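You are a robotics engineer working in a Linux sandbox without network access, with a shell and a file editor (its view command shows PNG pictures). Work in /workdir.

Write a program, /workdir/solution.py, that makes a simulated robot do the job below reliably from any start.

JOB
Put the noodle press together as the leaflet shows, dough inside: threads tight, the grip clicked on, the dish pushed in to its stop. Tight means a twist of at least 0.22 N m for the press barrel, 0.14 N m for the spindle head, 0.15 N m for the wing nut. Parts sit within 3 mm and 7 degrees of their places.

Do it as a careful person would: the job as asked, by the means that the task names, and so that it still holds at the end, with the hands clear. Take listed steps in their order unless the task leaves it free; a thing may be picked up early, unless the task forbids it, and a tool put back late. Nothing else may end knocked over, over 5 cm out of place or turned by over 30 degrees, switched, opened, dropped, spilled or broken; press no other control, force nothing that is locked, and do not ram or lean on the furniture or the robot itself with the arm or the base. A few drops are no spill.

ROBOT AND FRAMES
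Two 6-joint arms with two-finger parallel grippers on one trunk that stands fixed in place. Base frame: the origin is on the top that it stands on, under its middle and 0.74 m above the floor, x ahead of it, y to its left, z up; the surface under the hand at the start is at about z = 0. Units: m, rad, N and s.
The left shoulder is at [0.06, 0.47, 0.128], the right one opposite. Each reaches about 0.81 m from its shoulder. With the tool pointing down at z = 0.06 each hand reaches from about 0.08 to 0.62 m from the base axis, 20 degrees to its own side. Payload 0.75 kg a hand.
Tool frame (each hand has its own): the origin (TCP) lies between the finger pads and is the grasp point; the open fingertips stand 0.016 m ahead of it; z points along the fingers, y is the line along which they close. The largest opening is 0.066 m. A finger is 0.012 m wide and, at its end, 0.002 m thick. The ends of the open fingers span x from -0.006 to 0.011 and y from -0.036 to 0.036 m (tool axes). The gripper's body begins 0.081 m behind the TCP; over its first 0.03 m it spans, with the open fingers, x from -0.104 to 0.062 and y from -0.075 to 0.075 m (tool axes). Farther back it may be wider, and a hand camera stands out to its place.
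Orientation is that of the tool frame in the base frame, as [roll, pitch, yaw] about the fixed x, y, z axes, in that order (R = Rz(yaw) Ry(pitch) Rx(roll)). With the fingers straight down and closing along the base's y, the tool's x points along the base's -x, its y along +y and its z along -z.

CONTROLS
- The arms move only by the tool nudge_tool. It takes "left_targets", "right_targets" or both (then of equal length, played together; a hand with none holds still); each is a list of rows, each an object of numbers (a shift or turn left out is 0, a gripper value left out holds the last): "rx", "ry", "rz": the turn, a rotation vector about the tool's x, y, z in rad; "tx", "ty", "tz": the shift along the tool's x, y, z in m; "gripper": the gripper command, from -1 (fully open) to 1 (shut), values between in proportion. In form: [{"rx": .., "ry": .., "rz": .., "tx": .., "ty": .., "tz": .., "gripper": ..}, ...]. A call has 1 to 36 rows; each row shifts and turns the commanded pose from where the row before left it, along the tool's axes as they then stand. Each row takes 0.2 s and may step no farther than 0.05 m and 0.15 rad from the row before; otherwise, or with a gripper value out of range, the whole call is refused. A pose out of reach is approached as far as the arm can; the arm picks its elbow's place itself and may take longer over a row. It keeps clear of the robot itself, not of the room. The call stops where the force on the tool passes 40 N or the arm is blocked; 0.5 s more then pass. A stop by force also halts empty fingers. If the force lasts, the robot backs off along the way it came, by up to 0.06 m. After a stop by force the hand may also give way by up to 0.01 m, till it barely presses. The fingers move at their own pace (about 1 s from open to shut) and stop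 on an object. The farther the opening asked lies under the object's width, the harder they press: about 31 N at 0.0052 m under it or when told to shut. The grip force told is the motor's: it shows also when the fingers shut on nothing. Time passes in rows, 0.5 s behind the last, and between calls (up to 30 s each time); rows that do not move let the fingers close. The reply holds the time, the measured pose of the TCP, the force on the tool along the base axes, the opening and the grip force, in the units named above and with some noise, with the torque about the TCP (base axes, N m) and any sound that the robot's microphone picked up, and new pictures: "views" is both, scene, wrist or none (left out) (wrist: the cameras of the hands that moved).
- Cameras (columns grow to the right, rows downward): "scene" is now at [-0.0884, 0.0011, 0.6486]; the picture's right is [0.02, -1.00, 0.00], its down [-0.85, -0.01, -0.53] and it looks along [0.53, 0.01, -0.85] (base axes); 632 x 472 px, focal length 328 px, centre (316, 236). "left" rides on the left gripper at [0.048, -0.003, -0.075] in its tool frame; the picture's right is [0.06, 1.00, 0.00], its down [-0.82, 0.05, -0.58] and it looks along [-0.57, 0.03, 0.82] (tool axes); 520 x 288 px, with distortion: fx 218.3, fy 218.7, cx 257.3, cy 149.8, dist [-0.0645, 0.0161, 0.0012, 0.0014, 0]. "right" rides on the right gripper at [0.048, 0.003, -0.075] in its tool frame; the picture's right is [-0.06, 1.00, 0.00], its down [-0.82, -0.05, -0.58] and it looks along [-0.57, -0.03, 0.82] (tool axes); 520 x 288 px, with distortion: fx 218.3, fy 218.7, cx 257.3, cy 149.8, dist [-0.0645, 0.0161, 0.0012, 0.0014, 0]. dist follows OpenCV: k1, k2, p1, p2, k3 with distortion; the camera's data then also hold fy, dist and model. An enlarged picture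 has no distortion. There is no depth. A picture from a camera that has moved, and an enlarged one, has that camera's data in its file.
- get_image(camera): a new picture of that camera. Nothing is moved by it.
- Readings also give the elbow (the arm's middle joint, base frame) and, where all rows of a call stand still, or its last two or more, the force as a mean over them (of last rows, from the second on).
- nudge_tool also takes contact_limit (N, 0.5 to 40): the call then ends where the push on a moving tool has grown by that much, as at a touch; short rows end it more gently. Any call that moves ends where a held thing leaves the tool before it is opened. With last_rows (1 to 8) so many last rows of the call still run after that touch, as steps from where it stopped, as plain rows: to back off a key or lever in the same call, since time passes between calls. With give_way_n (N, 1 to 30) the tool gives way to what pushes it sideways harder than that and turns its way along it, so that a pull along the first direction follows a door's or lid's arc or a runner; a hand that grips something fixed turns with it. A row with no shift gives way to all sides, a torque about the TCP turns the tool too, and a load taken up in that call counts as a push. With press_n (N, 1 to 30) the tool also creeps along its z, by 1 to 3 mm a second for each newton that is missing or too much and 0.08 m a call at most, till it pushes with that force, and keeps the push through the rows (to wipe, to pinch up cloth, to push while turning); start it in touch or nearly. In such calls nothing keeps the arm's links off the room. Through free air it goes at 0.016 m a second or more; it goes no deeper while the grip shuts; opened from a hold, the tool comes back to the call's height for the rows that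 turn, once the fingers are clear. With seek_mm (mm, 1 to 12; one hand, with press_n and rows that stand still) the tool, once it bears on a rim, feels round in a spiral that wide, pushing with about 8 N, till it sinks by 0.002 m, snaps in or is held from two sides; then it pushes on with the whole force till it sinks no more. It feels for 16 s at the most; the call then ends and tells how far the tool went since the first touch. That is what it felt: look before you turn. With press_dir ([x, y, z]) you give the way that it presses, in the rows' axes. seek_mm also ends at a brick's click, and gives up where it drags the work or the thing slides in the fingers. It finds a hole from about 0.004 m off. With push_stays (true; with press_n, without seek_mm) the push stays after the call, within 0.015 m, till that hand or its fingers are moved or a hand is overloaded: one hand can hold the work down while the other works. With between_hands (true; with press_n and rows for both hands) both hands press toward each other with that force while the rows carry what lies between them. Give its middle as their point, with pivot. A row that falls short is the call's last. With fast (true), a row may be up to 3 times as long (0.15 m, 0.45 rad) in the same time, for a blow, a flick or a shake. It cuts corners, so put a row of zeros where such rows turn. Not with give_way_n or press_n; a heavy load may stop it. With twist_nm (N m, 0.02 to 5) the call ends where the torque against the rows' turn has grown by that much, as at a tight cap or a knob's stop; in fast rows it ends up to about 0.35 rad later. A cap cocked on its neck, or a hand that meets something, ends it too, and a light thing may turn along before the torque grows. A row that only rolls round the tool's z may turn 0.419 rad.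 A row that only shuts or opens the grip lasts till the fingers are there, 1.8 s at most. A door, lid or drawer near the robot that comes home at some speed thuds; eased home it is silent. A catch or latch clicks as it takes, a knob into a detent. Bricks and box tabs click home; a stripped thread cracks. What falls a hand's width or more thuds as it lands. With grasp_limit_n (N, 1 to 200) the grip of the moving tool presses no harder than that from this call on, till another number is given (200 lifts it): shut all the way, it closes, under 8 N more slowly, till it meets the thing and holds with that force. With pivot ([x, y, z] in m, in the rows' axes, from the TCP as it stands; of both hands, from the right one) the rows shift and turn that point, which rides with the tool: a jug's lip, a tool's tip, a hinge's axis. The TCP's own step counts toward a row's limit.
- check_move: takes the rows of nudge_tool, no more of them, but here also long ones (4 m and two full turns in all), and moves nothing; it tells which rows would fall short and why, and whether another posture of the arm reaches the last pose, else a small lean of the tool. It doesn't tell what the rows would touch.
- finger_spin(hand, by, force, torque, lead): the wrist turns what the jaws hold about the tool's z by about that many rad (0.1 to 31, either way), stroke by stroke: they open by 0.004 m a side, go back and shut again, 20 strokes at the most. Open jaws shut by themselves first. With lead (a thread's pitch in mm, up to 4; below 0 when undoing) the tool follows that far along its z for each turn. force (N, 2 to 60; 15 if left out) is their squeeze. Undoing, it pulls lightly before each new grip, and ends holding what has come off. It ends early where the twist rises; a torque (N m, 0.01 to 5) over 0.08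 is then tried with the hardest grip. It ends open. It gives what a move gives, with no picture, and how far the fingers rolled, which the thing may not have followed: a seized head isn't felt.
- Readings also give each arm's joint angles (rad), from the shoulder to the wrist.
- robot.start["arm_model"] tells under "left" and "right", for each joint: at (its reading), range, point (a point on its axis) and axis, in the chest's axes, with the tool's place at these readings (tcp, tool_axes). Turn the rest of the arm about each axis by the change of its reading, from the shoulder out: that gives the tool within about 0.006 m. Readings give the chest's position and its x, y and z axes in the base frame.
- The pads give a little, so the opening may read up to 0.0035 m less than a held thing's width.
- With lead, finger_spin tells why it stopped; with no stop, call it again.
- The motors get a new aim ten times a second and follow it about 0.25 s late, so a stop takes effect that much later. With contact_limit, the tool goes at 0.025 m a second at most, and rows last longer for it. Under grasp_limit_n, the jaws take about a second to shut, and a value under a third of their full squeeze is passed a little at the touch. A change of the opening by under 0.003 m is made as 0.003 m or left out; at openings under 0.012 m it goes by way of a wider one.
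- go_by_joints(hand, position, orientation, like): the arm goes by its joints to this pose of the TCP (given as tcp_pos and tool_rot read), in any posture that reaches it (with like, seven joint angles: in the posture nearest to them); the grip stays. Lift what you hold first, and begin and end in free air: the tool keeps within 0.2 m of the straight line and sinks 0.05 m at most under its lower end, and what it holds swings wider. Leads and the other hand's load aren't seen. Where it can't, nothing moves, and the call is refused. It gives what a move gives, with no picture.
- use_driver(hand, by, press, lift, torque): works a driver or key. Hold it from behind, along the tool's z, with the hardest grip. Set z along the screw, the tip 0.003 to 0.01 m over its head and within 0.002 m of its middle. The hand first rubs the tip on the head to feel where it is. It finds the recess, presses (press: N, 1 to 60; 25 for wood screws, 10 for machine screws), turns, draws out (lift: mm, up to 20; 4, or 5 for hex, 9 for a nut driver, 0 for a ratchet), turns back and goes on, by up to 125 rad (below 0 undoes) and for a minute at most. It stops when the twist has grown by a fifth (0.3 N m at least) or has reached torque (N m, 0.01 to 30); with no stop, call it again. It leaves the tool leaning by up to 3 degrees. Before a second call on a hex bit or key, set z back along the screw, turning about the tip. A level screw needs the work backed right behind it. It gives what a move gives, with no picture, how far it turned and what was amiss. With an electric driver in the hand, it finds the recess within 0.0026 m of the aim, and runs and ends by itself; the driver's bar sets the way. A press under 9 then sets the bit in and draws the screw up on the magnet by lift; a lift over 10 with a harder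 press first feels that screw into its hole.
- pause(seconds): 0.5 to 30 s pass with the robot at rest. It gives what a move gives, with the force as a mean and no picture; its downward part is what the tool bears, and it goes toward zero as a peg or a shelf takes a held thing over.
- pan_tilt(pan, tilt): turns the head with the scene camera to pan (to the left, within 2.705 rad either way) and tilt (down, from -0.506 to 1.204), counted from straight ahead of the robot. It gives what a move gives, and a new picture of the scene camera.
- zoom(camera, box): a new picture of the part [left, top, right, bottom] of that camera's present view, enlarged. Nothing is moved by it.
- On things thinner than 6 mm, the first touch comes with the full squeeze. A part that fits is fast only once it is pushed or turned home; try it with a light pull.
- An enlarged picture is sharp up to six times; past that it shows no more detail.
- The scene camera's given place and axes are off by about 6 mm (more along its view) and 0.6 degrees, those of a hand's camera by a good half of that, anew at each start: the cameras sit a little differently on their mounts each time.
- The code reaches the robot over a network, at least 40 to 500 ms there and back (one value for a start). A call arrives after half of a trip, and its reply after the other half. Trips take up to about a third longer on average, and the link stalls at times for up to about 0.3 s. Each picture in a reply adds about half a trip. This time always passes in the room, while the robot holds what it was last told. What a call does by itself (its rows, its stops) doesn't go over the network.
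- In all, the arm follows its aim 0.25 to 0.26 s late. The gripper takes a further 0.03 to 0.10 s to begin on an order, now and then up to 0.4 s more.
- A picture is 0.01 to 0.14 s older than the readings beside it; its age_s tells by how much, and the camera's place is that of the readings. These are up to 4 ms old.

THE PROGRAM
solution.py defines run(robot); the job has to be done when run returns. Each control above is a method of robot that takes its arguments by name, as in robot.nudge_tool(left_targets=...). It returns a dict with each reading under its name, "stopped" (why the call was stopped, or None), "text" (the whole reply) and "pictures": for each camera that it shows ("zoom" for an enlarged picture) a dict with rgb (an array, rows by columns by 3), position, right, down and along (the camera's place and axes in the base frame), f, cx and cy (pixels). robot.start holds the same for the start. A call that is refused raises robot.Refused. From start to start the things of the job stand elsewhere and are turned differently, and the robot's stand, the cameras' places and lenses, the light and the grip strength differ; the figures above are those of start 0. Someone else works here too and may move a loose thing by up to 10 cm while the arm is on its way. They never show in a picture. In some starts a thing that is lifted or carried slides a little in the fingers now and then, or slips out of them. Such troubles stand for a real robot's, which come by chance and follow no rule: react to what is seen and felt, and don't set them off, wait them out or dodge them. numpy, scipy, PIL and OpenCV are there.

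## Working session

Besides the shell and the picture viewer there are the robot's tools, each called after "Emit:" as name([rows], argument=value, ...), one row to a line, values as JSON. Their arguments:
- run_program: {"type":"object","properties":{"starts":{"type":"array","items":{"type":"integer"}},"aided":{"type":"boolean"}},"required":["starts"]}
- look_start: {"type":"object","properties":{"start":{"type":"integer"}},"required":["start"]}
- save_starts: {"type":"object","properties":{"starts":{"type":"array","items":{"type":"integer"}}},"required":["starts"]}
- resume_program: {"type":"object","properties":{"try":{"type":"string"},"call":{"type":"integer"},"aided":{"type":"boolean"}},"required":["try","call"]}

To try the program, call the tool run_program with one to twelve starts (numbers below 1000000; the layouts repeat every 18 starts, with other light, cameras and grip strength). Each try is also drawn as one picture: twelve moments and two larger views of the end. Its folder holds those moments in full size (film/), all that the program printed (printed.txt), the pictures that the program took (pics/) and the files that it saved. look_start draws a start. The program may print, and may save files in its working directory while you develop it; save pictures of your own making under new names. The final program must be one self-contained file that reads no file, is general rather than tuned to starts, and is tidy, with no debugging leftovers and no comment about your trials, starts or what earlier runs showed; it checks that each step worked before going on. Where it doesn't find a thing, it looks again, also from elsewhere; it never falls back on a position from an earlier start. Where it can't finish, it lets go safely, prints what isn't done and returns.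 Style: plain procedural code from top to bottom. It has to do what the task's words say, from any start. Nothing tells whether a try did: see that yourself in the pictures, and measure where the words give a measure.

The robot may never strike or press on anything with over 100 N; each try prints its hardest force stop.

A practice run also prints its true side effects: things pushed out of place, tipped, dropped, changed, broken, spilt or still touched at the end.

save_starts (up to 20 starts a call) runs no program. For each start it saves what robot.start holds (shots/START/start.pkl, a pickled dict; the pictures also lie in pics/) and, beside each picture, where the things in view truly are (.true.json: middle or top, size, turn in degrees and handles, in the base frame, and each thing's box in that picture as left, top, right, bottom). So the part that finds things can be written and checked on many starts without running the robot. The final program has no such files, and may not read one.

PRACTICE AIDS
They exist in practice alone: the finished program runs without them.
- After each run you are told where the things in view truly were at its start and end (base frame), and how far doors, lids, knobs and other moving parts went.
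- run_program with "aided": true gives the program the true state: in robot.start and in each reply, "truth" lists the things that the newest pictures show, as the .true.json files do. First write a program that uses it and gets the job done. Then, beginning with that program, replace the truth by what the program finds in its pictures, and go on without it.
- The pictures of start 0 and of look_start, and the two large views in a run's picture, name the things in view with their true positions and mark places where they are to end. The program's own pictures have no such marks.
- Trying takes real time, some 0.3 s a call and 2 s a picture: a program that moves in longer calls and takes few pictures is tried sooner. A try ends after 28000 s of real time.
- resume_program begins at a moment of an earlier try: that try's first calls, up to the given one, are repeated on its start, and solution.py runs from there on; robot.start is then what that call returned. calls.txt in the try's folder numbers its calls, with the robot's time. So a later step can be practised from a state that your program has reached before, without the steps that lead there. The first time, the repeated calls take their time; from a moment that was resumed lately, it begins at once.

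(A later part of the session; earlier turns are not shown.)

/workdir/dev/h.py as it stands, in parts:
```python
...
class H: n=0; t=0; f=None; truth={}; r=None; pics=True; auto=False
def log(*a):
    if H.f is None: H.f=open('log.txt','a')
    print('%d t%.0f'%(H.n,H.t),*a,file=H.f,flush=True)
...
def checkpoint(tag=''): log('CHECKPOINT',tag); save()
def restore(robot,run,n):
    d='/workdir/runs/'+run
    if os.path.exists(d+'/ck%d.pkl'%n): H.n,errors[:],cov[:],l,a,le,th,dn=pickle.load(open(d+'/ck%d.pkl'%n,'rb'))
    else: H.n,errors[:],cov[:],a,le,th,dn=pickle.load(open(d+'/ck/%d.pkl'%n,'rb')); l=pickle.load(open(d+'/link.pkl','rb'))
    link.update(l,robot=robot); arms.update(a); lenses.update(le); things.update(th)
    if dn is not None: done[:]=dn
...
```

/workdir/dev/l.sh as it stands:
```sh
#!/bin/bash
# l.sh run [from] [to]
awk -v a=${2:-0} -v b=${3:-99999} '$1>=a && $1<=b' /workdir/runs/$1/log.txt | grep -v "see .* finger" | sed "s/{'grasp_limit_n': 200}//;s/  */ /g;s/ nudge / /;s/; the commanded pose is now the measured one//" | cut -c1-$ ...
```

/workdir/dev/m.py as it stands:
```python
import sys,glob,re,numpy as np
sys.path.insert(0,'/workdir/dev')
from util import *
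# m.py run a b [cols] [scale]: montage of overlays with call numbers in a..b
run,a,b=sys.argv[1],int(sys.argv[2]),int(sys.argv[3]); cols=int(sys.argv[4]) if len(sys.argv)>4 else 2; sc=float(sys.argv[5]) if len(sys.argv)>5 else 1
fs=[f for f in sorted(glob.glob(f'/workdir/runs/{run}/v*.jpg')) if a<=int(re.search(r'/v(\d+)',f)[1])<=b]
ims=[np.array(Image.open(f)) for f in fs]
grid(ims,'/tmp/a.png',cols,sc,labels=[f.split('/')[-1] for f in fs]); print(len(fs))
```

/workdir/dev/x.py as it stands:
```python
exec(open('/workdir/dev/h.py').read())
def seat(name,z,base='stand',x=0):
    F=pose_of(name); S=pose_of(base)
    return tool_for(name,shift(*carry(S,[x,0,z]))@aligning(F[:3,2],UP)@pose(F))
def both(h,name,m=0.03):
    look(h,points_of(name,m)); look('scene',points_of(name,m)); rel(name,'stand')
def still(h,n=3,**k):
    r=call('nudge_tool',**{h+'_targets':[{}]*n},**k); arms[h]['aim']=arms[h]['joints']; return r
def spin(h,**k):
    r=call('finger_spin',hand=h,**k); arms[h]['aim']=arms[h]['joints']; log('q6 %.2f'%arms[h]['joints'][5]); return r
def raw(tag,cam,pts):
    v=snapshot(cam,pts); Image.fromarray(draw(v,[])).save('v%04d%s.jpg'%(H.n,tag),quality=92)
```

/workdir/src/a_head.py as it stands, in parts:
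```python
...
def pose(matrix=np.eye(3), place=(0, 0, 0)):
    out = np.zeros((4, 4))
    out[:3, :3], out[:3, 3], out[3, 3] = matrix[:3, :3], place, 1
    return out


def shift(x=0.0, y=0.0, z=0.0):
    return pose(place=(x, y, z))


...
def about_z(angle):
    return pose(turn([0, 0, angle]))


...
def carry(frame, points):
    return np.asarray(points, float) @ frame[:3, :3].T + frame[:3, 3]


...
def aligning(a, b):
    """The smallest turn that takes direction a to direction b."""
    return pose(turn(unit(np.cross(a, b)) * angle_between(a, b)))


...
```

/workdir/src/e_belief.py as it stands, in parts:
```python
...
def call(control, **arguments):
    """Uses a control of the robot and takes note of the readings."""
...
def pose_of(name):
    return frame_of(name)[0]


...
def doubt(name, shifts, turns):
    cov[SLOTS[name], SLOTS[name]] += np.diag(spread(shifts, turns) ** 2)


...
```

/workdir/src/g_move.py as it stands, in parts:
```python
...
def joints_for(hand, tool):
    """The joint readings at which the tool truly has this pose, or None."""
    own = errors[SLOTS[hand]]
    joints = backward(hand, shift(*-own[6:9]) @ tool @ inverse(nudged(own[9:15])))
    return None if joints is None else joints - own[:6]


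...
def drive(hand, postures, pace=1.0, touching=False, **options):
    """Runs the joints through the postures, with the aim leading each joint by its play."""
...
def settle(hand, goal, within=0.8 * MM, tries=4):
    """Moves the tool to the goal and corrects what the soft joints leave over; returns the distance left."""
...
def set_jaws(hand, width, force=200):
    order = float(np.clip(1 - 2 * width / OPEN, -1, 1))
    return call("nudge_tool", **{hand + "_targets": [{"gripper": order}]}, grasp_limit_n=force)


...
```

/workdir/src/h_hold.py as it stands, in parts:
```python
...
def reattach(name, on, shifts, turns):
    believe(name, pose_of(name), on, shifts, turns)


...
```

```bash
cd /workdir; W=520 dev/l.sh 015_start0; python dev/m.py 015_start0 0 999 4 0.6
```

```text
114 t182 L 1 [245.1 504.1 277.2] z[0.2 -1.9]v yaw-180 F [-2.9 -0.8 -2.8] Mz0.02 w65.9/0 
115 t185 L 13 [336.2 291.6 133.7] z[-0.2 0.4]v yaw-180 F [0.7 1.1 3.8] Mz-0.10 w65.9/0 
116 t186 L 4 [336.0 290.8 136.4] z[-0.3 0.7]v yaw-180 F [0.2 0.7 -5.7] Mz-0.06 w65.9/0 
117 t186 see left beige 0.90/0.4 head 0.59/0.3 barrel 0.57/0.7 cam 0.4/0.11
118 t189 L 7 [336.7 288.8 100.1] z[0.2 0.1]v yaw179 F [1.3 -2.4 4.3] Mz0.06 w65.9/0 
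119 t189 see left beige 0.90/0.2 head 0.61/0.2 dough 0.56/0.6 barrel 0.60/0.4 cam 0.3/0.07
120 t191 L 6 [336.8 290.2 70.5] z[0.3 0.1]v yaw179 F [0.4 -1.8 4.4] Mz0.09 w65.9/0 
121 t193 L 1 [337.3 290.0 70.1] z[0.4 -0.2]v yaw179 F [-1.2 1.5 1.6] Mz-0.12 w49.6/31 
122 t195 L 7 [336.0 290.6 95.3] z[-0.0 0.0]v yaw179 F [-1.1 -1.0 -9.7] Mz-0.08 w49.6/31 
123 t195 see left barrel 0.58/0.3 cam 0.0/0.00
123 t195 see left beige 0.89/0.2 head 0.64/0.2 dough 0.63/0.8 cam 0.3/0.09
123 t195 rel barrel in left [1.4 0.1 61.1] z[-0.1 0.0]v yaw177
124 t200 L 18 [261.1 -18.9 143.7] z[0.6 0.8]v yaw180 F [-7.2 19.0 -7.6] Mz-0.06 w49.6/31 
125 t200 see left barrel 0.62/0.2 cam 0.0/0.00
125 t200 see left beige 0.73/0.7 blue 0.57/0.8 grip 0.64/0.9 stand 0.51/0.5 cam 0.5/0.13
125 t200 rel barrel in left [1.5 0.0 61.3] z[-0.1 0.0]v yaw177
126 t202 L 4 [259.1 -20.6 132.5] z[0.2 0.3]v yaw180 F [8.5 -18.3 0.6] Mz-0.07 w49.6/31 
127 t203 L 4 [257.9 -18.2 131.1] z[0.1 0.6]v yaw180 F [7.7 -21.4 0.1] Mz0.05 w49.6/31 
128 t204 L 4 [257.0 -18.4 133.1] z[-0.3 0.5]v yaw180 F [0.0 -0.8 -9.2] Mz0.13 w49.6/31 
129 t206 L 4 [259.7 -20.8 138.0] z[0.5 -0.7]v yaw180 F [5.5 -14.9 -2.7] Mz0.07 w49.6/30 
130 t206 see left barrel 0.63/0.0 cam 0.0/0.00
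130 t206 see left beige 0.72/0.2 blue 0.62/0.3 grip 0.72/0.3 stand 0.51/0.2 cam 0.2/0.02
131 t206 see scene barrel 0.72/0.5 cam 0.1/0.01
131 t206 see scene die 0.78/0.2 stand 0.70/0.2 cam 0.0/0.00
131 t206 rel barrel in stand [-0.4 3.1 76.9] z[0.5 -0.8]^ yaw165
132 t208 L 4 [257.5 -19.2 128.4] z[-0.2 0.1]v yaw180 F [0.8 -2.3 1.8] Mz0.16 w49.6/31 
133 t209 L 4 [258.2 -18.1 127.7] z[-0.0 0.3]v yaw180 F [8.5 -20.6 0.0] Mz0.14 w49.6/31 
134 t211 L 4 [259.0 -19.0 131.8] z[0.2 -0.1]v yaw180 F [1.9 -5.1 -5.3] Mz0.12 w49.6/30 
135 t212 L 4 [257.8 -18.7 128.9] z[-0.2 0.1]v yaw180 F [-1.0 -0.8 1.5] Mz0.09 w49.6/31 
136 t212 see left barrel 0.65/0.0 cam 0.0/0.02
136 t212 see left beige 0.70/0.2 blue 0.54/0.3 grip 0.70/0.2 stand 0.53/0.2 cam 0.2/0.05
137 t212 see scene barrel 0.71/0.3 cam 0.1/0.00
137 t212 see scene die 0.88/0.1 stand 0.69/0.1 cam 0.0/0.00
137 t212 rel barrel in stand [1.0 -0.6 67.8] z[-0.1 0.1]^ yaw165
137 t212 CHECKPOINT above
138 t214 L 4 [259.6 -18.6 123.2] z[0.3 0.2]v yaw180 F [0.4 -2.2 1.5] Mz0.04 w49.6/31 
138 t214 rel barrel in stand [-1.4 0.1 61.9] z[0.4 0.1]^ yaw165
139 t216 L 4 [258.8 -19.9 120.9] z[0.1 -0.2]v yaw180 F [5.3 -14.5 -0.2] Mz0.08 w49.6/31 
139 t216 rel barrel in stand [0.1 1.5 59.6] z[0.0 -0.2]^ yaw165
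140 t217 L 4 [258.2 -18.5 113.4] z[0.2 -0.1]v yaw180 F [6.4 -21.6 0.0] Mz0.05 w49.6/30 
140 t217 rel barrel in stand [0.1 -0.1 52.1] z[0.2 -0.2]^ yaw165
141 t218 L 4 [258.3 -18.4 113.3] z[0.2 -0.3]v yaw179 F [-3.4 5.1 3.8] Mz0.19 w49.6/31 
141 t218 rel barrel in stand [0.1 -0.0 52.0] z[0.1 -0.3]^ yaw165
142 t218 see left barrel 0.66/0.0 cam 0.0/0.00
142 t218 see left beige 0.57/0.1 grip 0.54/0.3 stand 0.51/0.2 cam 0.2/0.04
143 t218 see scene barrel 0.75/0.2 cam 0.0/0.00
143 t218 see scene stand 0.68/0.1 cam 0.0/0.00
143 t218 rel barrel in stand [0.3 -0.2 52.3] z[0.2 -0.3]^ yaw165
144 t220 L 3 {'press_n': 5} [258.1 -18.5 113.5] z[0.2 -0.3]v yaw179 F [0.4 -3.1 9.2] Mz0.17 w49.6/31 
144 t220 rel barrel in stand [0.3 0.0 52.2] z[0.1 -0.3]^ yaw165
144 t220 CHECKPOINT on
145 t248 L finge 0 {'by': 6.3, 'force': 25, 'torque': 0.3, 'lead': 2} [255.2 -17.0 150.2] z[-0.4 0.8]v yaw-63 F [-0.5 2.2 -2.4] Mz-0.04 w65.9/0 the force on the tool changed by as much as was asked
145 t248 > stopped: the force on the tool changed by as much as was asked | fingers rolled: 3.84 | strokes: 2
145 t248 q6 -3.05
146 t248 see left beige 0.89/1.7 stand 0.67/1.1 cam 1.1/0.15
147 t248 see scene stand 0.61/0.0 cam 0.0/0.00
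147 t248 rel barrel in stand [1.1 -1.6 88.8] z[0.0 0.9]^ yaw-77
148 t252 L finge 0 {'by': 20, 'force': 25, 'torque': 0.3, 'lead': 2} [255.9 -16.0 150.6] z[-0.4 1.0]v yaw-63 F [-1.4 2.9 -3.0] Mz0.15 w0.0/17 the jaws are shut, and hold nothing
148 t252 > fingers rolled: 0.0 | strokes: 0 | stopped: the jaws are shut, and hold nothing
148 t252 q6 -3.06
149 t252 see left NONE cam 0.0/0.00
149 t252 see left beige 0.82/0.6 head 0.63/0.8 barrel 0.49/28.0 stand 0.63/0.6 cam 1.0/0.22
150 t252 see scene stand 0.67/0.0 cam 0.0/0.00
150 t252 rel barrel in stand [0.2 0.3 61.5] z[0.0 0.9]^ yaw-78
14
```

```bash
cd /workdir && cat >> dev/x.py <<'E'
def q6(h): return arms[h]['joints'][5]
def roll(h,by,step=0.2,**k):
    n=int(np.ceil(abs(by)/step)); a=q6(h)
    r=call('nudge_tool',**{h+'_targets':[{'rz':by/n}]*n},**k); arms[h]['aim']=arms[h]['joints']; log('   rolled %.3f of %.3f'%(q6(h)-a,by),'M',r[h+'_wrist_torque']); return r
def regrip(h,q,z,force=200,base='stand',back=14):
    set_jaws(h,min(OPEN,arms[h]['width']+back*MM))
    P=carry(pose_of(base),[0,0,z]); T=pose_of(h); T=pose(aligning(T[:3,2],-UP)@T@about_z(q-q6(h)),P)@shift(x=-PINCH[0])
    drive(h,[joints_for(h,T)],2); settle(h,T); set_jaws(h,0,force)
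E
cat > solution.py <<'E'
exec(open('/workdir/dev/x.py').read())
def run(robot):
    H.auto=True; restore(robot,'015_start0',144)
    h='left'; n='barrel'; total=0
    for k in range(60):
        if q6(h)>2.4:
            if things[n]['on']!='stand': reattach(n,'stand',[1,1,2],1)
            z=pose_of(h)[2,3]; regrip(h,-2.8,z); checkpoint('regrip')
        a=q6(h); r=roll(h,0.5,press_n=3,twist_nm=0.25); total+=q6(h)-a; log('total %.2f'%total)
        if r['stopped']: break
    checkpoint('first stop')
    for k in range(6): r=roll(h,0.04)
    checkpoint('more')
    set_jaws(h,OPEN); doubt(n,[1,1,4],1); both(h,n)
E
```

```text
(no output)
```

Emit:
resume_program(try="015_start0", call=144)

```text
start 0: the program ran to its end; ended at 277 s after 69 calls; force stops 0; side effects: none; picture: runs/016_start0/film.png
truly, at the start (base frame, m): noodle press stand middle [0.419, -0.041, 0.028], turned -96.0 degrees; noodle die middle [0.396, 0.175, 0.013], turned 13.0 degrees; dough roll middle [0.338, 0.42, 0.027], turned 34.0 degrees; crank middle [0.376, -0.182, 0.025], turned -9.0 degrees; noodle dish middle [0.542, -0.417, 0.01], turned 153.0 degrees; press barrel middle [0.342, 0.291, 0.046], turned 86.0 degrees; spindle head middle [0.434, 0.331, 0.037], turned 147.0 degrees; wing nut middle [0.574, -0.302, 0.009], turned -91.0 degrees; crank grip middle [0.23, -0.18, 0.015], turned 140.0 degrees; beige prep board middle [0.402, 0.286, 0.004], turned -94.0 degrees; blue prep board middle [0.339, -0.323, 0.008], turned -86.0 degrees; noodle press leaflet middle [0.639, -0.028, 0.133], turned -90.0 degrees
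truly, at the end (base frame, m): noodle press stand middle [0.243, -0.024, 0.028], turned -73.0 degrees; noodle die middle [0.264, -0.019, 0.057], turned 11.0 degrees; dough roll middle [0.338, 0.42, 0.027], turned 34.0 degrees; crank middle [0.376, -0.182, 0.025], turned -9.0 degrees; noodle dish middle [0.542, -0.417, 0.01], turned 153.0 degrees; press barrel middle [0.263, -0.018, 0.087], turned -157.0 degrees; spindle head middle [0.435, 0.332, 0.037], turned 60.0 degrees; wing nut middle [0.574, -0.302, 0.009], turned -91.0 degrees; crank grip middle [0.23, -0.18, 0.015], turned 140.0 degrees; blue prep board middle [0.339, -0.323, 0.008], turned -86.0 degrees; beige prep board middle [0.402, 0.286, 0.004], turned -94.0 degrees; noodle press leaflet middle [0.639, -0.028, 0.133], turned -90.0 degrees
```

```bash
cd /workdir; W=320 dev/l.sh 016_start0 | sed "s/{'press_n': 3, 'twist_nm': 0.25}//"
```

```text
145 t222 L 3  [258.0 -19.2 113.2] z[0.1 -0.5]v yaw151 F [-5.5 13.3 -1.3] Mz0.15 w49.6/31 
145 t222 rolled -0.494 of 0.500 M [-0.22, -0.15, 0.15]
145 t222 total -0.49
146 t223 L 3  [257.5 -19.8 112.7] z[0.1 -0.8]v yaw123 F [1.7 -5.6 9.5] Mz0.17 w49.6/30 
146 t223 rolled -0.498 of 0.500 M [0.29, 0.07, 0.17]
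146 t223 total -0.99
147 t224 L 3  [256.5 -20.2 112.5] z[-0.2 -0.8]v yaw94 F [0.4 -3.8 6.5] Mz0.15 w49.6/31 
147 t224 rolled -0.502 of 0.500 M [0.06, 0.11, 0.15]
147 t224 total -1.49
148 t225 L 3  [255.6 -20.2 112.0] z[-0.3 -0.7]v yaw65 F [-0.4 -0.9 5.6] Mz0.16 w49.6/30 
148 t225 rolled -0.495 of 0.500 M [0.1, 0.23, 0.16]
148 t225 total -1.99
149 t226 L 3  [254.9 -19.4 111.8] z[-0.5 -0.4]v yaw36 F [-1.7 1.8 6.6] Mz0.18 w49.6/30 
149 t226 rolled -0.504 of 0.500 M [-0.03, 0.2, 0.18]
149 t226 total -2.49
150 t228 L 3  [254.6 -18.6 111.7] z[-0.5 -0.0]v yaw8 F [-2.2 0.5 9.3] Mz0.17 w49.6/31 
150 t228 rolled -0.499 of 0.500 M [-0.24, -0.01, 0.17]
150 t228 total -2.99
151 t229 L 3  [254.7 -17.8 111.3] z[-0.5 0.2]v yaw-21 F [-7.0 12.9 1.4] Mz0.20 w49.6/30 
151 t229 rolled -0.500 of 0.500 M [-0.2, 0.0, 0.2]
151 t229 total -3.49
152 t230 L 3  [255.2 -17.0 111.0] z[-0.3 0.4]v yaw-50 F [-2.1 -2.6 9.9] Mz0.16 w49.6/30 
152 t230 rolled -0.501 of 0.500 M [0.35, -0.01, 0.16]
152 t230 total -3.99
153 t231 L 3  [255.5 -16.8 111.0] z[-0.3 0.5]v yaw-62 F [-1.8 1.5 4.3] Mz0.22 w49.6/31 
153 t231 rolled -0.225 of 0.500 M [0.17, 0.06, 0.22]
153 t231 total -4.22
154 t232 L 3  [255.6 -16.8 111.0] z[-0.3 0.5]v yaw-62 F [-2.2 1.6 4.3] Mz0.19 w49.6/31 
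154 t232 rolled -0.000 of 0.500 M [0.26, 0.07, 0.19]
154 t232 total -4.22
155 t233 L 3  [255.6 -16.8 111.0] z[-0.3 0.5]v yaw-62 F [-1.6 1.6 4.5] Mz0.19 w49.6/31 
155 t233 rolled 0.000 of 0.500 M [0.22, 0.07, 0.19]
155 t233 total -4.22
156 t233 L 3  [255.6 -16.8 111.0] z[-0.3 0.5]v yaw-62 F [-1.2 1.2 4.2] Mz0.12 w49.6/31 
156 t233 rolled 0.000 of 0.500 M [0.24, 0.09, 0.12]
156 t233 total -4.22
157 t234 L 3  [255.6 -16.8 111.0] z[-0.3 0.5]v yaw-62 F [-1.0 1.7 4.5] Mz0.19 w49.6/30 
157 t234 rolled 0.000 of 0.500 M [0.25, 0.07, 0.19]
157 t234 total -4.22
158 t235 L 3  [255.6 -16.8 111.0] z[-0.3 0.5]v yaw-63 F [-1.4 2.8 5.3] Mz0.15 w49.6/31 
158 t235 rolled -0.001 of 0.500 M [0.2, 0.09, 0.15]
158 t235 total -4.22
159 t236 L 3  [255.6 -16.8 111.0] z[-0.3 0.5]v yaw-63 F [-1.7 1.6 4.4] Mz0.15 w49.6/31 
159 t236 rolled 0.000 of 0.500 M [0.22, 0.1, 0.15]
159 t236 total -4.22
160 t236 L 3  [255.6 -16.8 111.0] z[-0.3 0.5]v yaw-63 F [-2.4 2.1 5.0] Mz0.17 w49.6/31 
160 t236 rolled 0.000 of 0.500 M [0.21, 0.07, 0.17]
160 t236 total -4.22
161 t237 L 3  [255.6 -16.8 111.0] z[-0.3 0.5]v yaw-63 F [-1.9 1.9 4.6] Mz0.16 w49.6/31 
161 t237 rolled 0.000 of 0.500 M [0.19, 0.06, 0.16]
161 t237 total -4.22
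162 t238 L 3  [255.6 -16.8 111.0] z[-0.2 0.5]v yaw-63 F [-2.6 1.8 5.1] Mz0.17 w49.6/31 
162 t238 rolled 0.000 of 0.500 M [0.17, 0.06, 0.17]
162 t238 total -4.22
163 t239 L 3  [255.6 -16.8 111.0] z[-0.2 0.5]v yaw-63 F [-2.5 1.7 4.7] Mz0.17 w49.6/31 
163 t239 rolled 0.000 of 0.500 M [0.2, 0.1, 0.17]
163 t239 total -4.22
164 t240 L 3  [255.6 -16.8 111.0] z[-0.2 0.5]v yaw-63 F [-2.1 2.5 3.7] Mz0.17 w49.6/31 
164 t240 rolled 0.000 of 0.500 M [0.18, 0.08, 0.17]
164 t240 total -4.22
165 t240 L 3  [255.6 -16.8 111.0] z[-0.2 0.5]v yaw-63 F [-1.4 2.2 4.8] Mz0.16 w49.6/31 
165 t240 rolled 0.000 of 0.500 M [0.21, 0.05, 0.16]
165 t240 total -4.22
166 t241 L 3  [255.6 -16.8 111.0] z[-0.2 0.5]v yaw-63 F [-1.8 2.3 4.3] Mz0.17 w49.6/31 
166 t241 rolled 0.000 of 0.500 M [0.19, 0.07, 0.17]
166 t241 total -4.22
167 t242 L 3  [255.6 -16.8 111.0] z[-0.2 0.5]v yaw-63 F [-2.5 2.5 4.8] Mz0.13 w49.6/30 
167 t242 rolled 0.000 of 0.500 M [0.15, 0.05, 0.13]
167 t242 total -4.22
168 t243 L 3  [255.6 -16.8 111.0] z[-0.2 0.5]v yaw-63 F [-1.5 2.3 4.6] Mz0.13 w49.6/31 
168 t243 rolled 0.000 of 0.500 M [0.17, 0.08, 0.13]
168 t243 total -4.22
169 t243 L 3  [255.6 -16.8 111.0] z[-0.2 0.5]v yaw-63 F [-1.9 2.7 4.8] Mz0.14 w49.6/31 
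169 t243 rolled 0.000 of 0.500 M [0.17, 0.04, 0.14]
169 t243 total -4.22
170 t244 L 3  [255.6 -16.8 111.0] z[-0.2 0.5]v yaw-63 F [-2.4 1.6 4.9] Mz0.11 w49.6/31 
170 t244 rolled 0.000 of 0.500 M [0.19, 0.07, 0.11]
170 t244 total -4.22
171 t245 L 3  [255.6 -16.8 111.0] z[-0.2 0.5]v yaw-63 F [-2.1 2.0 4.4] Mz0.13 w49.6/31 
171 t245 rolled 0.000 of 0.500 M [0.15, 0.07, 0.13]
171 t245 total -4.22
172 t246 L 3  [255.6 -16.8 111.0] z[-0.2 0.5]v yaw-63 F [-1.9 2.6 4.0] Mz0.17 w49.6/30 
172 t246 rolled 0.000 of 0.500 M [0.13, 0.04, 0.17]
172 t246 total -4.22
173 t247 L 3  [255.6 -16.8 111.0] z[-0.2 0.5]v yaw-63 F [-2.2 2.7 3.9] Mz0.12 w49.6/31 
173 t247 rolled 0.000 of 0.500 M [0.15, 0.07, 0.12]
173 t247 total -4.22
174 t247 L 3  [255.6 -16.8 111.0] z[-0.2 0.5]v yaw-63 F [-2.0 2.6 4.0] Mz0.15 w49.6/31 
174 t247 rolled 0.000 of 0.500 M [0.18, 0.06, 0.15]
174 t247 total -4.22
175 t248 L 3  [255.6 -16.8 111.0] z[-0.2 0.5]v yaw-63 F [-2.1 2.7 4.2] Mz0.13 w49.6/30 
175 t248 rolled 0.000 of 0.500 M [0.16, 0.06, 0.13]
175 t248 total -4.22
176 t249 L 3  [255.6 -16.8 111.0] z[-0.2 0.5]v yaw-63 F [-1.9 2.0 3.2] Mz0.16 w49.6/31 
176 t249 rolled 0.000 of 0.500 M [0.13, 0.07, 0.16]
176 t249 total -4.22
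177 t250 L 3  [255.6 -16.8 111.0] z[-0.2 0.5]v yaw-63 F [-1.9 2.8 4.3] Mz0.11 w49.6/31 
177 t250 rolled 0.000 of 0.500 M [0.13, 0.03, 0.11]
177 t250 total -4.22
178 t250 L 3  [255.6 -16.8 111.0] z[-0.2 0.5]v yaw-63 F [-2.0 2.4 3.9] Mz0.11 w49.6/31 
178 t250 rolled 0.000 of 0.500 M [0.12, 0.05, 0.11]
178 t250 total -4.22
179 t251 L 3  [255.6 -16.8 111.0] z[-0.2 0.5]v yaw-63 F [-2.1 2.1 3.6] Mz0.12 w49.6/30 
179 t251 rolled 0.000 of 0.500 M [0.12, 0.06, 0.12]
179 t251 total -4.22
180 t252 L 3  [255.6 -16.8 111.0] z[-0.2 0.5]v yaw-63 F [-2.7 3.5 4.1] Mz0.13 w49.6/31 
180 t252 rolled 0.000 of 0.500 M [0.13, 0.05, 0.13]
180 t252 total -4.22
181 t253 L 3  [255.6 -16.8 111.0] z[-0.2 0.5]v yaw-63 F [-2.7 2.2 2.7] Mz0.14 w49.6/30 
181 t253 rolled 0.000 of 0.500 M [0.14, 0.01, 0.14]
181 t253 total -4.22
182 t254 L 3  [255.6 -16.8 111.0] z[-0.2 0.5]v yaw-63 F [-1.9 3.5 3.4] Mz0.10 w49.6/31 
182 t254 rolled 0.000 of 0.500 M [0.13, 0.05, 0.1]
182 t254 total -4.22
183 t254 L 3  [255.6 -16.8 111.0] z[-0.2 0.5]v yaw-63 F [-2.3 2.3 3.5] Mz0.15 w49.6/31 
183 t254 rolled 0.000 of 0.500 M [0.11, 0.05, 0.15]
183 t254 total -4.22
184 t255 L 3  [255.6 -16.8 111.0] z[-0.2 0.5]v yaw-63 F [-2.9 3.0 4.4] Mz0.14 w49.6/31 
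184 t255 rolled 0.000 of 0.500 M [0.15, 0.05, 0.14]
184 t255 total -4.22
185 t256 L 3  [255.6 -16.8 111.0] z[-0.2 0.5]v yaw-63 F [-2.6 2.6 4.0] Mz0.11 w49.6/31 
185 t256 rolled 0.000 of 0.500 M [0.16, 0.06, 0.11]
185 t256 total -4.22
186 t257 L 3  [255.6 -16.8 111.0] z[-0.2 0.5]v yaw-63 F [-2.8 3.5 4.2] Mz0.12 w49.6/31 
186 t257 rolled 0.000 of 0.500 M [0.1, 0.06, 0.12]
186 t257 total -4.22
187 t257 L 3  [255.6 -16.8 111.0] z[-0.2 0.5]v yaw-63 F [-1.9 2.6 4.1] Mz0.11 w49.6/31 
187 t257 rolled 0.000 of 0.500 M [0.12, 0.01, 0.11]
187 t257 total -4.22
188 t258 L 3  [255.6 -16.8 111.0] z[-0.2 0.5]v yaw-63 F [-3.3 2.9 3.5] Mz0.11 w49.6/31 
188 t258 rolled 0.000 of 0.500 M [0.15, 0.08, 0.11]
188 t258 total -4.22
189 t259 L 3  [255.6 -16.8 111.0] z[-0.2 0.5]v yaw-63 F [-2.0 2.7 3.5] Mz0.15 w49.6/31 
189 t259 rolled 0.000 of 0.500 M [0.14, 0.05, 0.15]
189 t259 total -4.22
190 t260 L 3  [255.6 -16.8 111.0] z[-0.2 0.5]v yaw-63 F [-1.2 2.4 3.8] Mz0.12 w49.6/31 
190 t260 rolled 0.000 of 0.500 M [0.11, 0.04, 0.12]
190 t260 total -4.22
191 t260 L 3  [255.6 -16.8 111.0] z[-0.2 0.5]v yaw-63 F [-2.0 2.7 3.0] Mz0.11 w49.6/31 
191 t260 rolled -0.002 of 0.500 M [0.12, 0.05, 0.11]
191 t260 total -4.22
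192 t261 L 3  [255.6 -16.8 111.0] z[-0.2 0.5]v yaw-63 F [-2.8 3.7 3.8] Mz0.10 w49.6/31 
192 t261 rolled 0.000 of 0.500 M [0.14, 0.06, 0.1]
192 t261 total -4.22
193 t262 L 3  [255.6 -16.8 111.0] z[-0.2 0.5]v yaw-63 F [-1.6 2.7 4.0] Mz0.10 w49.6/31 
193 t262 rolled 0.000 of 0.500 M [0.19, 0.03, 0.1]
193 t262 total -4.22
194 t263 L 3  [255.6 -16.8 111.0] z[-0.2 0.5]v yaw-63 F [-2.6 3.7 4.3] Mz0.11 w49.6/31 
194 t263 rolled 0.000 of 0.500 M [0.12, 0.04, 0.11]
194 t263 total -4.22
195 t264 L 3  [255.6 -16.8 111.0] z[-0.2 0.5]v yaw-63 F [-1.9 3.0 4.0] Mz0.12 w49.6/31 
195 t264 rolled 0.000 of 0.500 M [0.11, 0.0, 0.12]
195 t264 total -4.22
196 t264 L 3  [255.6 -16.8 111.0] z[-0.2 0.5]v yaw-63 F [-2.7 2.7 3.9] Mz0.09 w49.6/31 
196 t264 rolled 0.000 of 0.500 M [0.14, 0.03, 0.09]
196 t264 total -4.22
197 t265 L 3  [255.6 -16.8 111.0] z[-0.2 0.5]v yaw-63 F [-2.2 3.0 3.2] Mz0.12 w49.6/30 
197 t265 rolled 0.000 of 0.500 M [0.13, 0.07, 0.12]
197 t265 total -4.22
198 t266 L 3  [255.6 -16.8 111.0] z[-0.2 0.5]v yaw-63 F [-3.0 3.4 3.4] Mz0.13 w49.6/30 
198 t266 rolled 0.000 of 0.500 M [0.11, 0.08, 0.13]
198 t266 total -4.22
199 t267 L 3  [255.6 -16.8 111.0] z[-0.2 0.5]v yaw-63 F [-2.5 3.6 3.4] Mz0.11 w49.6/30 
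199 t267 rolled 0.000 of 0.500 M [0.11, 0.06, 0.11]
199 t267 total -4.22
200 t267 L 3  [255.6 -16.9 111.0] z[-0.2 0.5]v yaw-63 F [-2.7 3.0 4.8] Mz0.14 w49.6/30 
200 t267 rolled 0.000 of 0.500 M [0.11, 0.04, 0.14]
200 t267 total -4.22
201 t268 L 3  [255.6 -16.9 111.0] z[-0.2 0.5]v yaw-63 F [-2.3 3.6 2.9] Mz0.10 w49.6/31 
201 t268 rolled 0.000 of 0.500 M [0.14, 0.06, 0.1]
201 t268 total -4.22
202 t269 L 3  [255.6 -16.9 111.0] z[-0.2 0.5]v yaw-63 F [-2.9 2.5 3.5] Mz0.11 w49.6/31 
202 t269 rolled 0.000 of 0.500 M [0.12, 0.0, 0.11]
202 t269 total -4.22
203 t270 L 3  [255.6 -16.9 111.0] z[-0.2 0.5]v yaw-63 F [-2.0 3.7 3.4] Mz0.09 w49.6/31 
203 t270 rolled 0.000 of 0.500 M [0.13, 0.04, 0.09]
203 t270 total -4.22
204 t270 L 3  [255.6 -16.9 111.0] z[-0.2 0.5]v yaw-63 F [-3.1 3.4 4.2] Mz0.11 w49.6/31 
204 t270 rolled 0.000 of 0.500 M [0.12, 0.03, 0.11]
204 t270 total -4.22
204 t270 CHECKPOINT first stop
205 t271 L 1 [255.6 -16.9 110.9] z[-0.2 0.5]v yaw-63 F [-2.6 6.9 2.7] Mz0.03 w49.6/30 
205 t271 rolled 0.000 of 0.040 M [-0.07, 0.02, 0.03]
206 t272 L 1 [255.6 -16.9 110.9] z[-0.2 0.5]v yaw-63 F [-0.6 0.3 4.5] Mz0.12 w49.6/31 
206 t272 rolled 0.000 of 0.040 M [0.07, 0.35, 0.12]
207 t273 L 1 [255.6 -16.9 111.0] z[-0.2 0.5]v yaw-63 F [-3.8 11.8 0.7] Mz0.12 w49.6/31 
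207 t273 rolled -0.000 of 0.040 M [-0.18, 0.28, 0.12]
208 t274 L 1 [255.6 -17.0 110.8] z[0.2 0.5]v yaw-63 F [0.4 -1.4 5.3] Mz0.14 w49.6/30 
208 t274 rolled -0.001 of 0.040 M [0.06, 0.45, 0.14]
209 t274 L 1 [255.6 -17.1 110.8] z[0.2 0.5]v yaw-63 F [0.9 -0.7 5.7] Mz0.17 w49.6/30 
209 t274 rolled 0.000 of 0.040 M [0.11, 0.47, 0.17]
210 t275 L 1 [255.6 -17.1 110.8] z[0.1 0.5]v yaw-63 F [-1.2 5.2 3.8] Mz0.07 w49.6/30 
210 t275 rolled -0.003 of 0.040 M [0.04, 0.46, 0.07]
210 t275 CHECKPOINT more
211 t276 L 1 [254.1 -20.0 110.8] z[1.1 0.3]v yaw-64 F [-0.5 2.9 -0.1] Mz0.04 w65.5/0 
212 t276 see left barrel 0.64/3.2 cam 0.0/0.00
212 t276 see left beige 0.85/1.5 stand 0.76/0.9 cam 1.3/0.20
213 t276 see scene barrel 0.49/0.3 cam 0.0/0.00
213 t276 see scene stand 0.65/0.0 cam 0.1/0.00
213 t276 rel barrel in stand [0.1 -0.1 50.1] z[0.5 -0.2]^ yaw-79
```

```bash
cd /workdir && python - <<'E'
s=open('dev/x.py').read()
s=s.replace("def q6(h): return arms[h]['joints'][5]","def q6(h): return -SIDE[h]*arms[h]['joints'][5]")
s=s.replace("log('   rolled %.3f of %.3f'%(q6(h)-a,by),'M',r[h+'_wrist_torque']); return r","H.tot=getattr(H,'tot',0)+q6(h)-a; log('+ %.3f/%.3f tot %.2f'%(q6(h)-a,by,H.tot)); return r")
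open('dev/x.py','w').write(s)
E
cat > dev/l.sh <<'E'
#!/bin/bash
# l.sh run [from] [to]
awk -v a=${2:-0} -v b=${3:-99999} '$1>=a && $1<=b' /workdir/runs/$1/log.txt | grep -v "see .* finger" | sed "s/{'grasp_limit_n': 200}//;s/  */ /g;s/ nudge / /;s/; the commanded pose is now the measured one//;s/'//g" | grep -v -E "^[0-9]+ t[0-9]+ > stopped in row[^|]*$" | awk '{ if ($3=="+") {$1="";$2=""; printf "%s", $0} else printf "\n%s", $0 }' | cut -c1-${W:-220}; echo
E
cat > solution.py <<'E'
exec(open('/workdir/dev/x.py').read())
def run(robot):
    H.auto=True; restore(robot,'016_start0',153)
    h='left'; n='barrel'; H.tot=4.22; reattach(n,'stand',[1,1,2],1)
    for k in range(30):
        if q6(h)>2.0: regrip(h,-2.8,pose_of(h)[2,3]); checkpoint('regrip')
        r=roll(h,0.9,0.15,press_n=3,twist_nm=0.2)
        if r['stopped']: break
    checkpoint('first stop')
    for k in range(14):
        r=roll(h,0.05)
        if 'crack' in r['text']: break
    set_jaws(h,OPEN); doubt(n,[1,1,4],1); both(h,n)
E
```

```text
(no output)
```

Emit:
resume_program(try="016_start0", call=153)

```text
start 0: the program ran to its end; ended at 292 s after 41 calls; force stops 0; side effects: none; picture: runs/017_start0/film.png
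truly, at the start (base frame, m): noodle press stand middle [0.419, -0.041, 0.028], turned -96.0 degrees; noodle die middle [0.396, 0.175, 0.013], turned 13.0 degrees; dough roll middle [0.338, 0.42, 0.027], turned 34.0 degrees; crank middle [0.376, -0.182, 0.025], turned -9.0 degrees; noodle dish middle [0.542, -0.417, 0.01], turned 153.0 degrees; press barrel middle [0.342, 0.291, 0.046], turned 86.0 degrees; spindle head middle [0.434, 0.331, 0.037], turned 147.0 degrees; wing nut middle [0.574, -0.302, 0.009], turned -91.0 degrees; crank grip middle [0.23, -0.18, 0.015], turned 140.0 degrees; beige prep board middle [0.402, 0.286, 0.004], turned -94.0 degrees; blue prep board middle [0.339, -0.323, 0.008], turned -86.0 degrees; noodle press leaflet middle [0.639, -0.028, 0.133], turned -90.0 degrees
truly, at the end (base frame, m): noodle press stand middle [0.243, -0.026, 0.028], turned -74.0 degrees; noodle die middle [0.265, -0.02, 0.057], turned 9.0 degrees; crank middle [0.376, -0.182, 0.025], turned -9.0 degrees; noodle dish middle [0.542, -0.417, 0.01], turned 153.0 degrees; press barrel middle [0.265, -0.02, 0.082], turned 71.0 degrees; wing nut middle [0.574, -0.302, 0.009], turned -91.0 degrees; crank grip middle [0.23, -0.18, 0.015], turned 140.0 degrees; blue prep board middle [0.339, -0.323, 0.008], turned -86.0 degrees; beige prep board middle [0.402, 0.286, 0.004], turned -94.0 degrees; noodle press leaflet middle [0.639, -0.028, 0.133], turned -90.0 degrees
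```

```bash
cd /workdir; W=320 dev/l.sh 017_start0 | sed "s/{press_n: 3, twist_nm: 0.2}//" | head -70
```

```text
154 t232 L 1 [257.0 -17.3 110.6] z[0.1 0.2]v yaw-63 F [-5.5 12.5 -1.0] Mz0.08 w63.6/0 
155 t238 L 30 [260.5 -17.1 108.1] z[-0.2 -0.2]v yaw-88 F [1.0 -2.8 -1.0] Mz-0.13 w63.6/0 
156 t240 L 4 [260.9 -16.7 107.9] z[0.2 -0.1]v yaw-87 F [5.1 -9.8 1.6] Mz-0.15 w63.6/0 
157 t241 L 4 [256.8 -16.5 108.2] z[-0.1 0.4]v yaw-87 F [-0.5 3.8 -5.3] Mz-0.13 w63.6/0 
158 t243 L 4 [256.6 -18.1 110.5] z[0.0 0.0]v yaw-87 F [0.3 1.3 -2.7] Mz0.07 w63.6/0 
159 t244 L 4 [256.3 -17.6 109.7] z[-0.0 0.1]v yaw-87 F [4.7 -12.6 2.0] Mz0.09 w63.6/0 
160 t246 L 1 [256.5 -16.6 108.8] z[-0.3 0.3]v yaw-87 F [1.8 -7.3 0.4] Mz0.18 w49.6/31 
160 t246 CHECKPOINT regrip
161 t248 L 6  [257.4 -17.0 108.2] z[-0.1 -0.4]v yaw-138 F [0.7 -2.9 3.1] Mz0.16 w49.6/31   + 0.894/0.900 tot 5.11
162 t250 L 6  [258.2 -18.4 107.6] z[0.2 -1.1]v yaw170 F [1.3 -5.2 5.1] Mz0.19 w49.6/31   + 0.905/0.900 tot 6.02
163 t251 L 6  [257.3 -19.8 107.0] z[0.2 -1.4]v yaw119 F [0.4 -1.4 6.0] Mz0.12 w49.6/31   + 0.894/0.900 tot 6.91
164 t253 L 6  [255.6 -19.7 106.5] z[-0.1 -1.4]v yaw67 F [-0.8 0.8 3.9] Mz0.18 w49.6/31   + 0.897/0.900 tot 7.81
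165 t255 L 6  [254.9 -18.8 105.6] z[-0.2 -1.0]v yaw15 F [1.8 -6.4 11.5] Mz0.19 w49.6/31   + 0.908/0.900 tot 8.72
166 t257 L 6  [255.1 -17.2 104.9] z[-0.1 -0.9]v yaw-36 F [0.4 -3.7 15.2] Mz0.19 w49.6/31   + 0.893/0.900 tot 9.61
167 t258 L 1 [255.0 -17.1 105.0] z[-0.1 -0.9]v yaw-36 F [-2.1 3.7 -2.2] Mz-0.02 w63.6/0 
168 t265 L 28 [260.9 -16.9 90.1] z[-0.1 0.9]v yaw-88 F [-2.8 8.6 0.1] Mz-0.15 w63.6/0 
169 t266 L 5 [258.1 -16.0 96.5] z[-0.4 0.8]v yaw-87 F [1.7 -0.5 -5.3] Mz-0.15 w63.6/0 
170 t268 L 4 [257.9 -15.9 103.3] z[-0.1 0.3]v yaw-87 F [1.4 -3.3 -5.2] Mz0.05 w63.6/0 
171 t269 L 4 [258.0 -18.4 105.6] z[0.4 -0.4]v yaw-87 F [4.5 -8.9 -2.3] Mz0.02 w63.6/0 
172 t270 L 4 [256.8 -18.0 105.0] z[0.0 -0.2]v yaw-87 F [-2.9 5.6 1.0] Mz0.11 w63.6/0 
173 t272 L 1 [256.3 -16.4 102.8] z[-0.2 0.3]v yaw-87 F [3.4 -10.5 7.6] Mz0.06 w49.6/31 
173 t272 CHECKPOINT regrip
174 t274 L 6  [258.0 -16.9 102.3] z[-0.0 -0.2]v yaw-138 F [-3.0 6.2 3.9] Mz0.16 w49.6/31   + 0.893/0.900 tot 10.50
175 t276 L 6  [258.8 -18.6 101.7] z[0.1 -0.8]v yaw170 F [-5.1 9.0 -0.1] Mz0.17 w49.6/31   + 0.899/0.900 tot 11.40
176 t278 L 6  [257.7 -20.3 100.9] z[0.0 -1.1]v yaw119 F [-4.7 9.8 2.5] Mz0.18 w49.6/31   + 0.900/0.900 tot 12.30
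177 t279 L 6  [256.4 -19.7 98.8] z[-0.2 -0.8]v yaw85 F [-0.6 3.0 0.3] Mz-0.61 w48.8/29 stopped in row 6 (left hand): the torque grew by the amount asked  + 0.589/0.900 tot 12.89
177 t279 CHECKPOINT first stop
178 t280 L 1 [256.4 -19.7 98.8] z[-0.2 -0.8]v yaw85 F [-3.0 2.0 -0.5] Mz0.69 w48.8/29   + 0.000/0.050 tot 12.89
179 t281 L 1 [256.3 -19.2 98.9] z[-0.2 -0.6]v yaw83 F [0.9 -5.2 3.4] Mz0.96 w48.8/30   + 0.040/0.050 tot 12.93
180 t282 L 1 [256.3 -18.1 98.7] z[-0.3 -0.4]v yaw80 F [-3.7 6.1 0.1] Mz0.81 w49.2/30   + 0.054/0.050 tot 12.99
181 t282 L 1 [256.8 -17.2 98.8] z[-0.4 -0.1]v yaw77 F [1.1 -4.5 4.6] Mz0.89 w49.6/32   + 0.046/0.050 tot 13.03
182 t283 L 1 [257.2 -15.9 99.0] z[-0.3 0.1]v yaw74 F [-2.1 3.4 2.1] Mz0.78 w49.6/31   + 0.052/0.050 tot 13.08
183 t284 L 1 [257.9 -14.8 99.0] z[-0.4 0.3]v yaw71 F [2.0 -5.1 6.3] Mz0.50 w48.8/29   + 0.062/0.050 tot 13.15
184 t285 L 1 [258.6 -14.0 99.0] z[-0.4 0.4]v yaw68 F [-2.1 5.1 3.7] Mz0.61 w48.8/29   + 0.048/0.050 tot 13.19
185 t285 L 1 [259.3 -13.6 99.0] z[-0.3 0.5]v yaw65 F [-3.0 8.5 2.3] Mz0.71 w48.5/28   + 0.044/0.050 tot 13.24
186 t286 L 1 [260.4 -13.8 98.8] z[-0.3 0.2]v yaw63 F [1.3 -4.1 6.4] Mz0.72 w48.8/29   + 0.051/0.050 tot 13.29
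187 t287 L 1 [261.6 -13.0 98.7] z[-0.1 0.3]v yaw59 F [1.7 -0.9 2.9] Mz0.14 w48.1/28   + 0.066/0.050 tot 13.36
188 t288 L 1 [262.5 -12.4 98.7] z[-0.1 0.4]v yaw57 F [-7.0 19.2 0.0] Mz0.56 w47.7/25   + 0.041/0.050 tot 13.40
189 t289 L 1 [263.9 -11.7 98.8] z[-0.2 0.4]v yaw53 F [0.0 5.1 3.4] Mz0.21 w46.6/29   + 0.063/0.050 tot 13.46
190 t290 L 1 [264.7 -11.4 98.7] z[-0.2 0.4]v yaw51 F [2.4 1.6 3.9] Mz0.33 w46.2/28   + 0.043/0.050 tot 13.50
191 t290 L 1 [266.1 -10.9 98.6] z[-0.2 0.4]v yaw48 F [3.3 -1.5 5.6] Mz0.12 w45.5/26   + 0.054/0.050 tot 13.56
192 t292 L 1 [256.2 -18.4 100.5] z[-0.2 -0.5]v yaw47 F [-4.8 13.2 -1.6] Mz0.11 w65.9/0 
193 t292 see left blue 0.62/3.3 barrel 0.68/5.7 crank 0.75/3.1 grip 0.72/1.9 stand 0.54/2.2 cam 2.9/0.52
194 t292 see scene barrel 0.55/0.8 stand 0.65/0.7 cam 0.2/0.01
194 t292 rel barrel in stand [-0.0 0.8 46.4] z[0.5 -0.0]^ yaw-77
```

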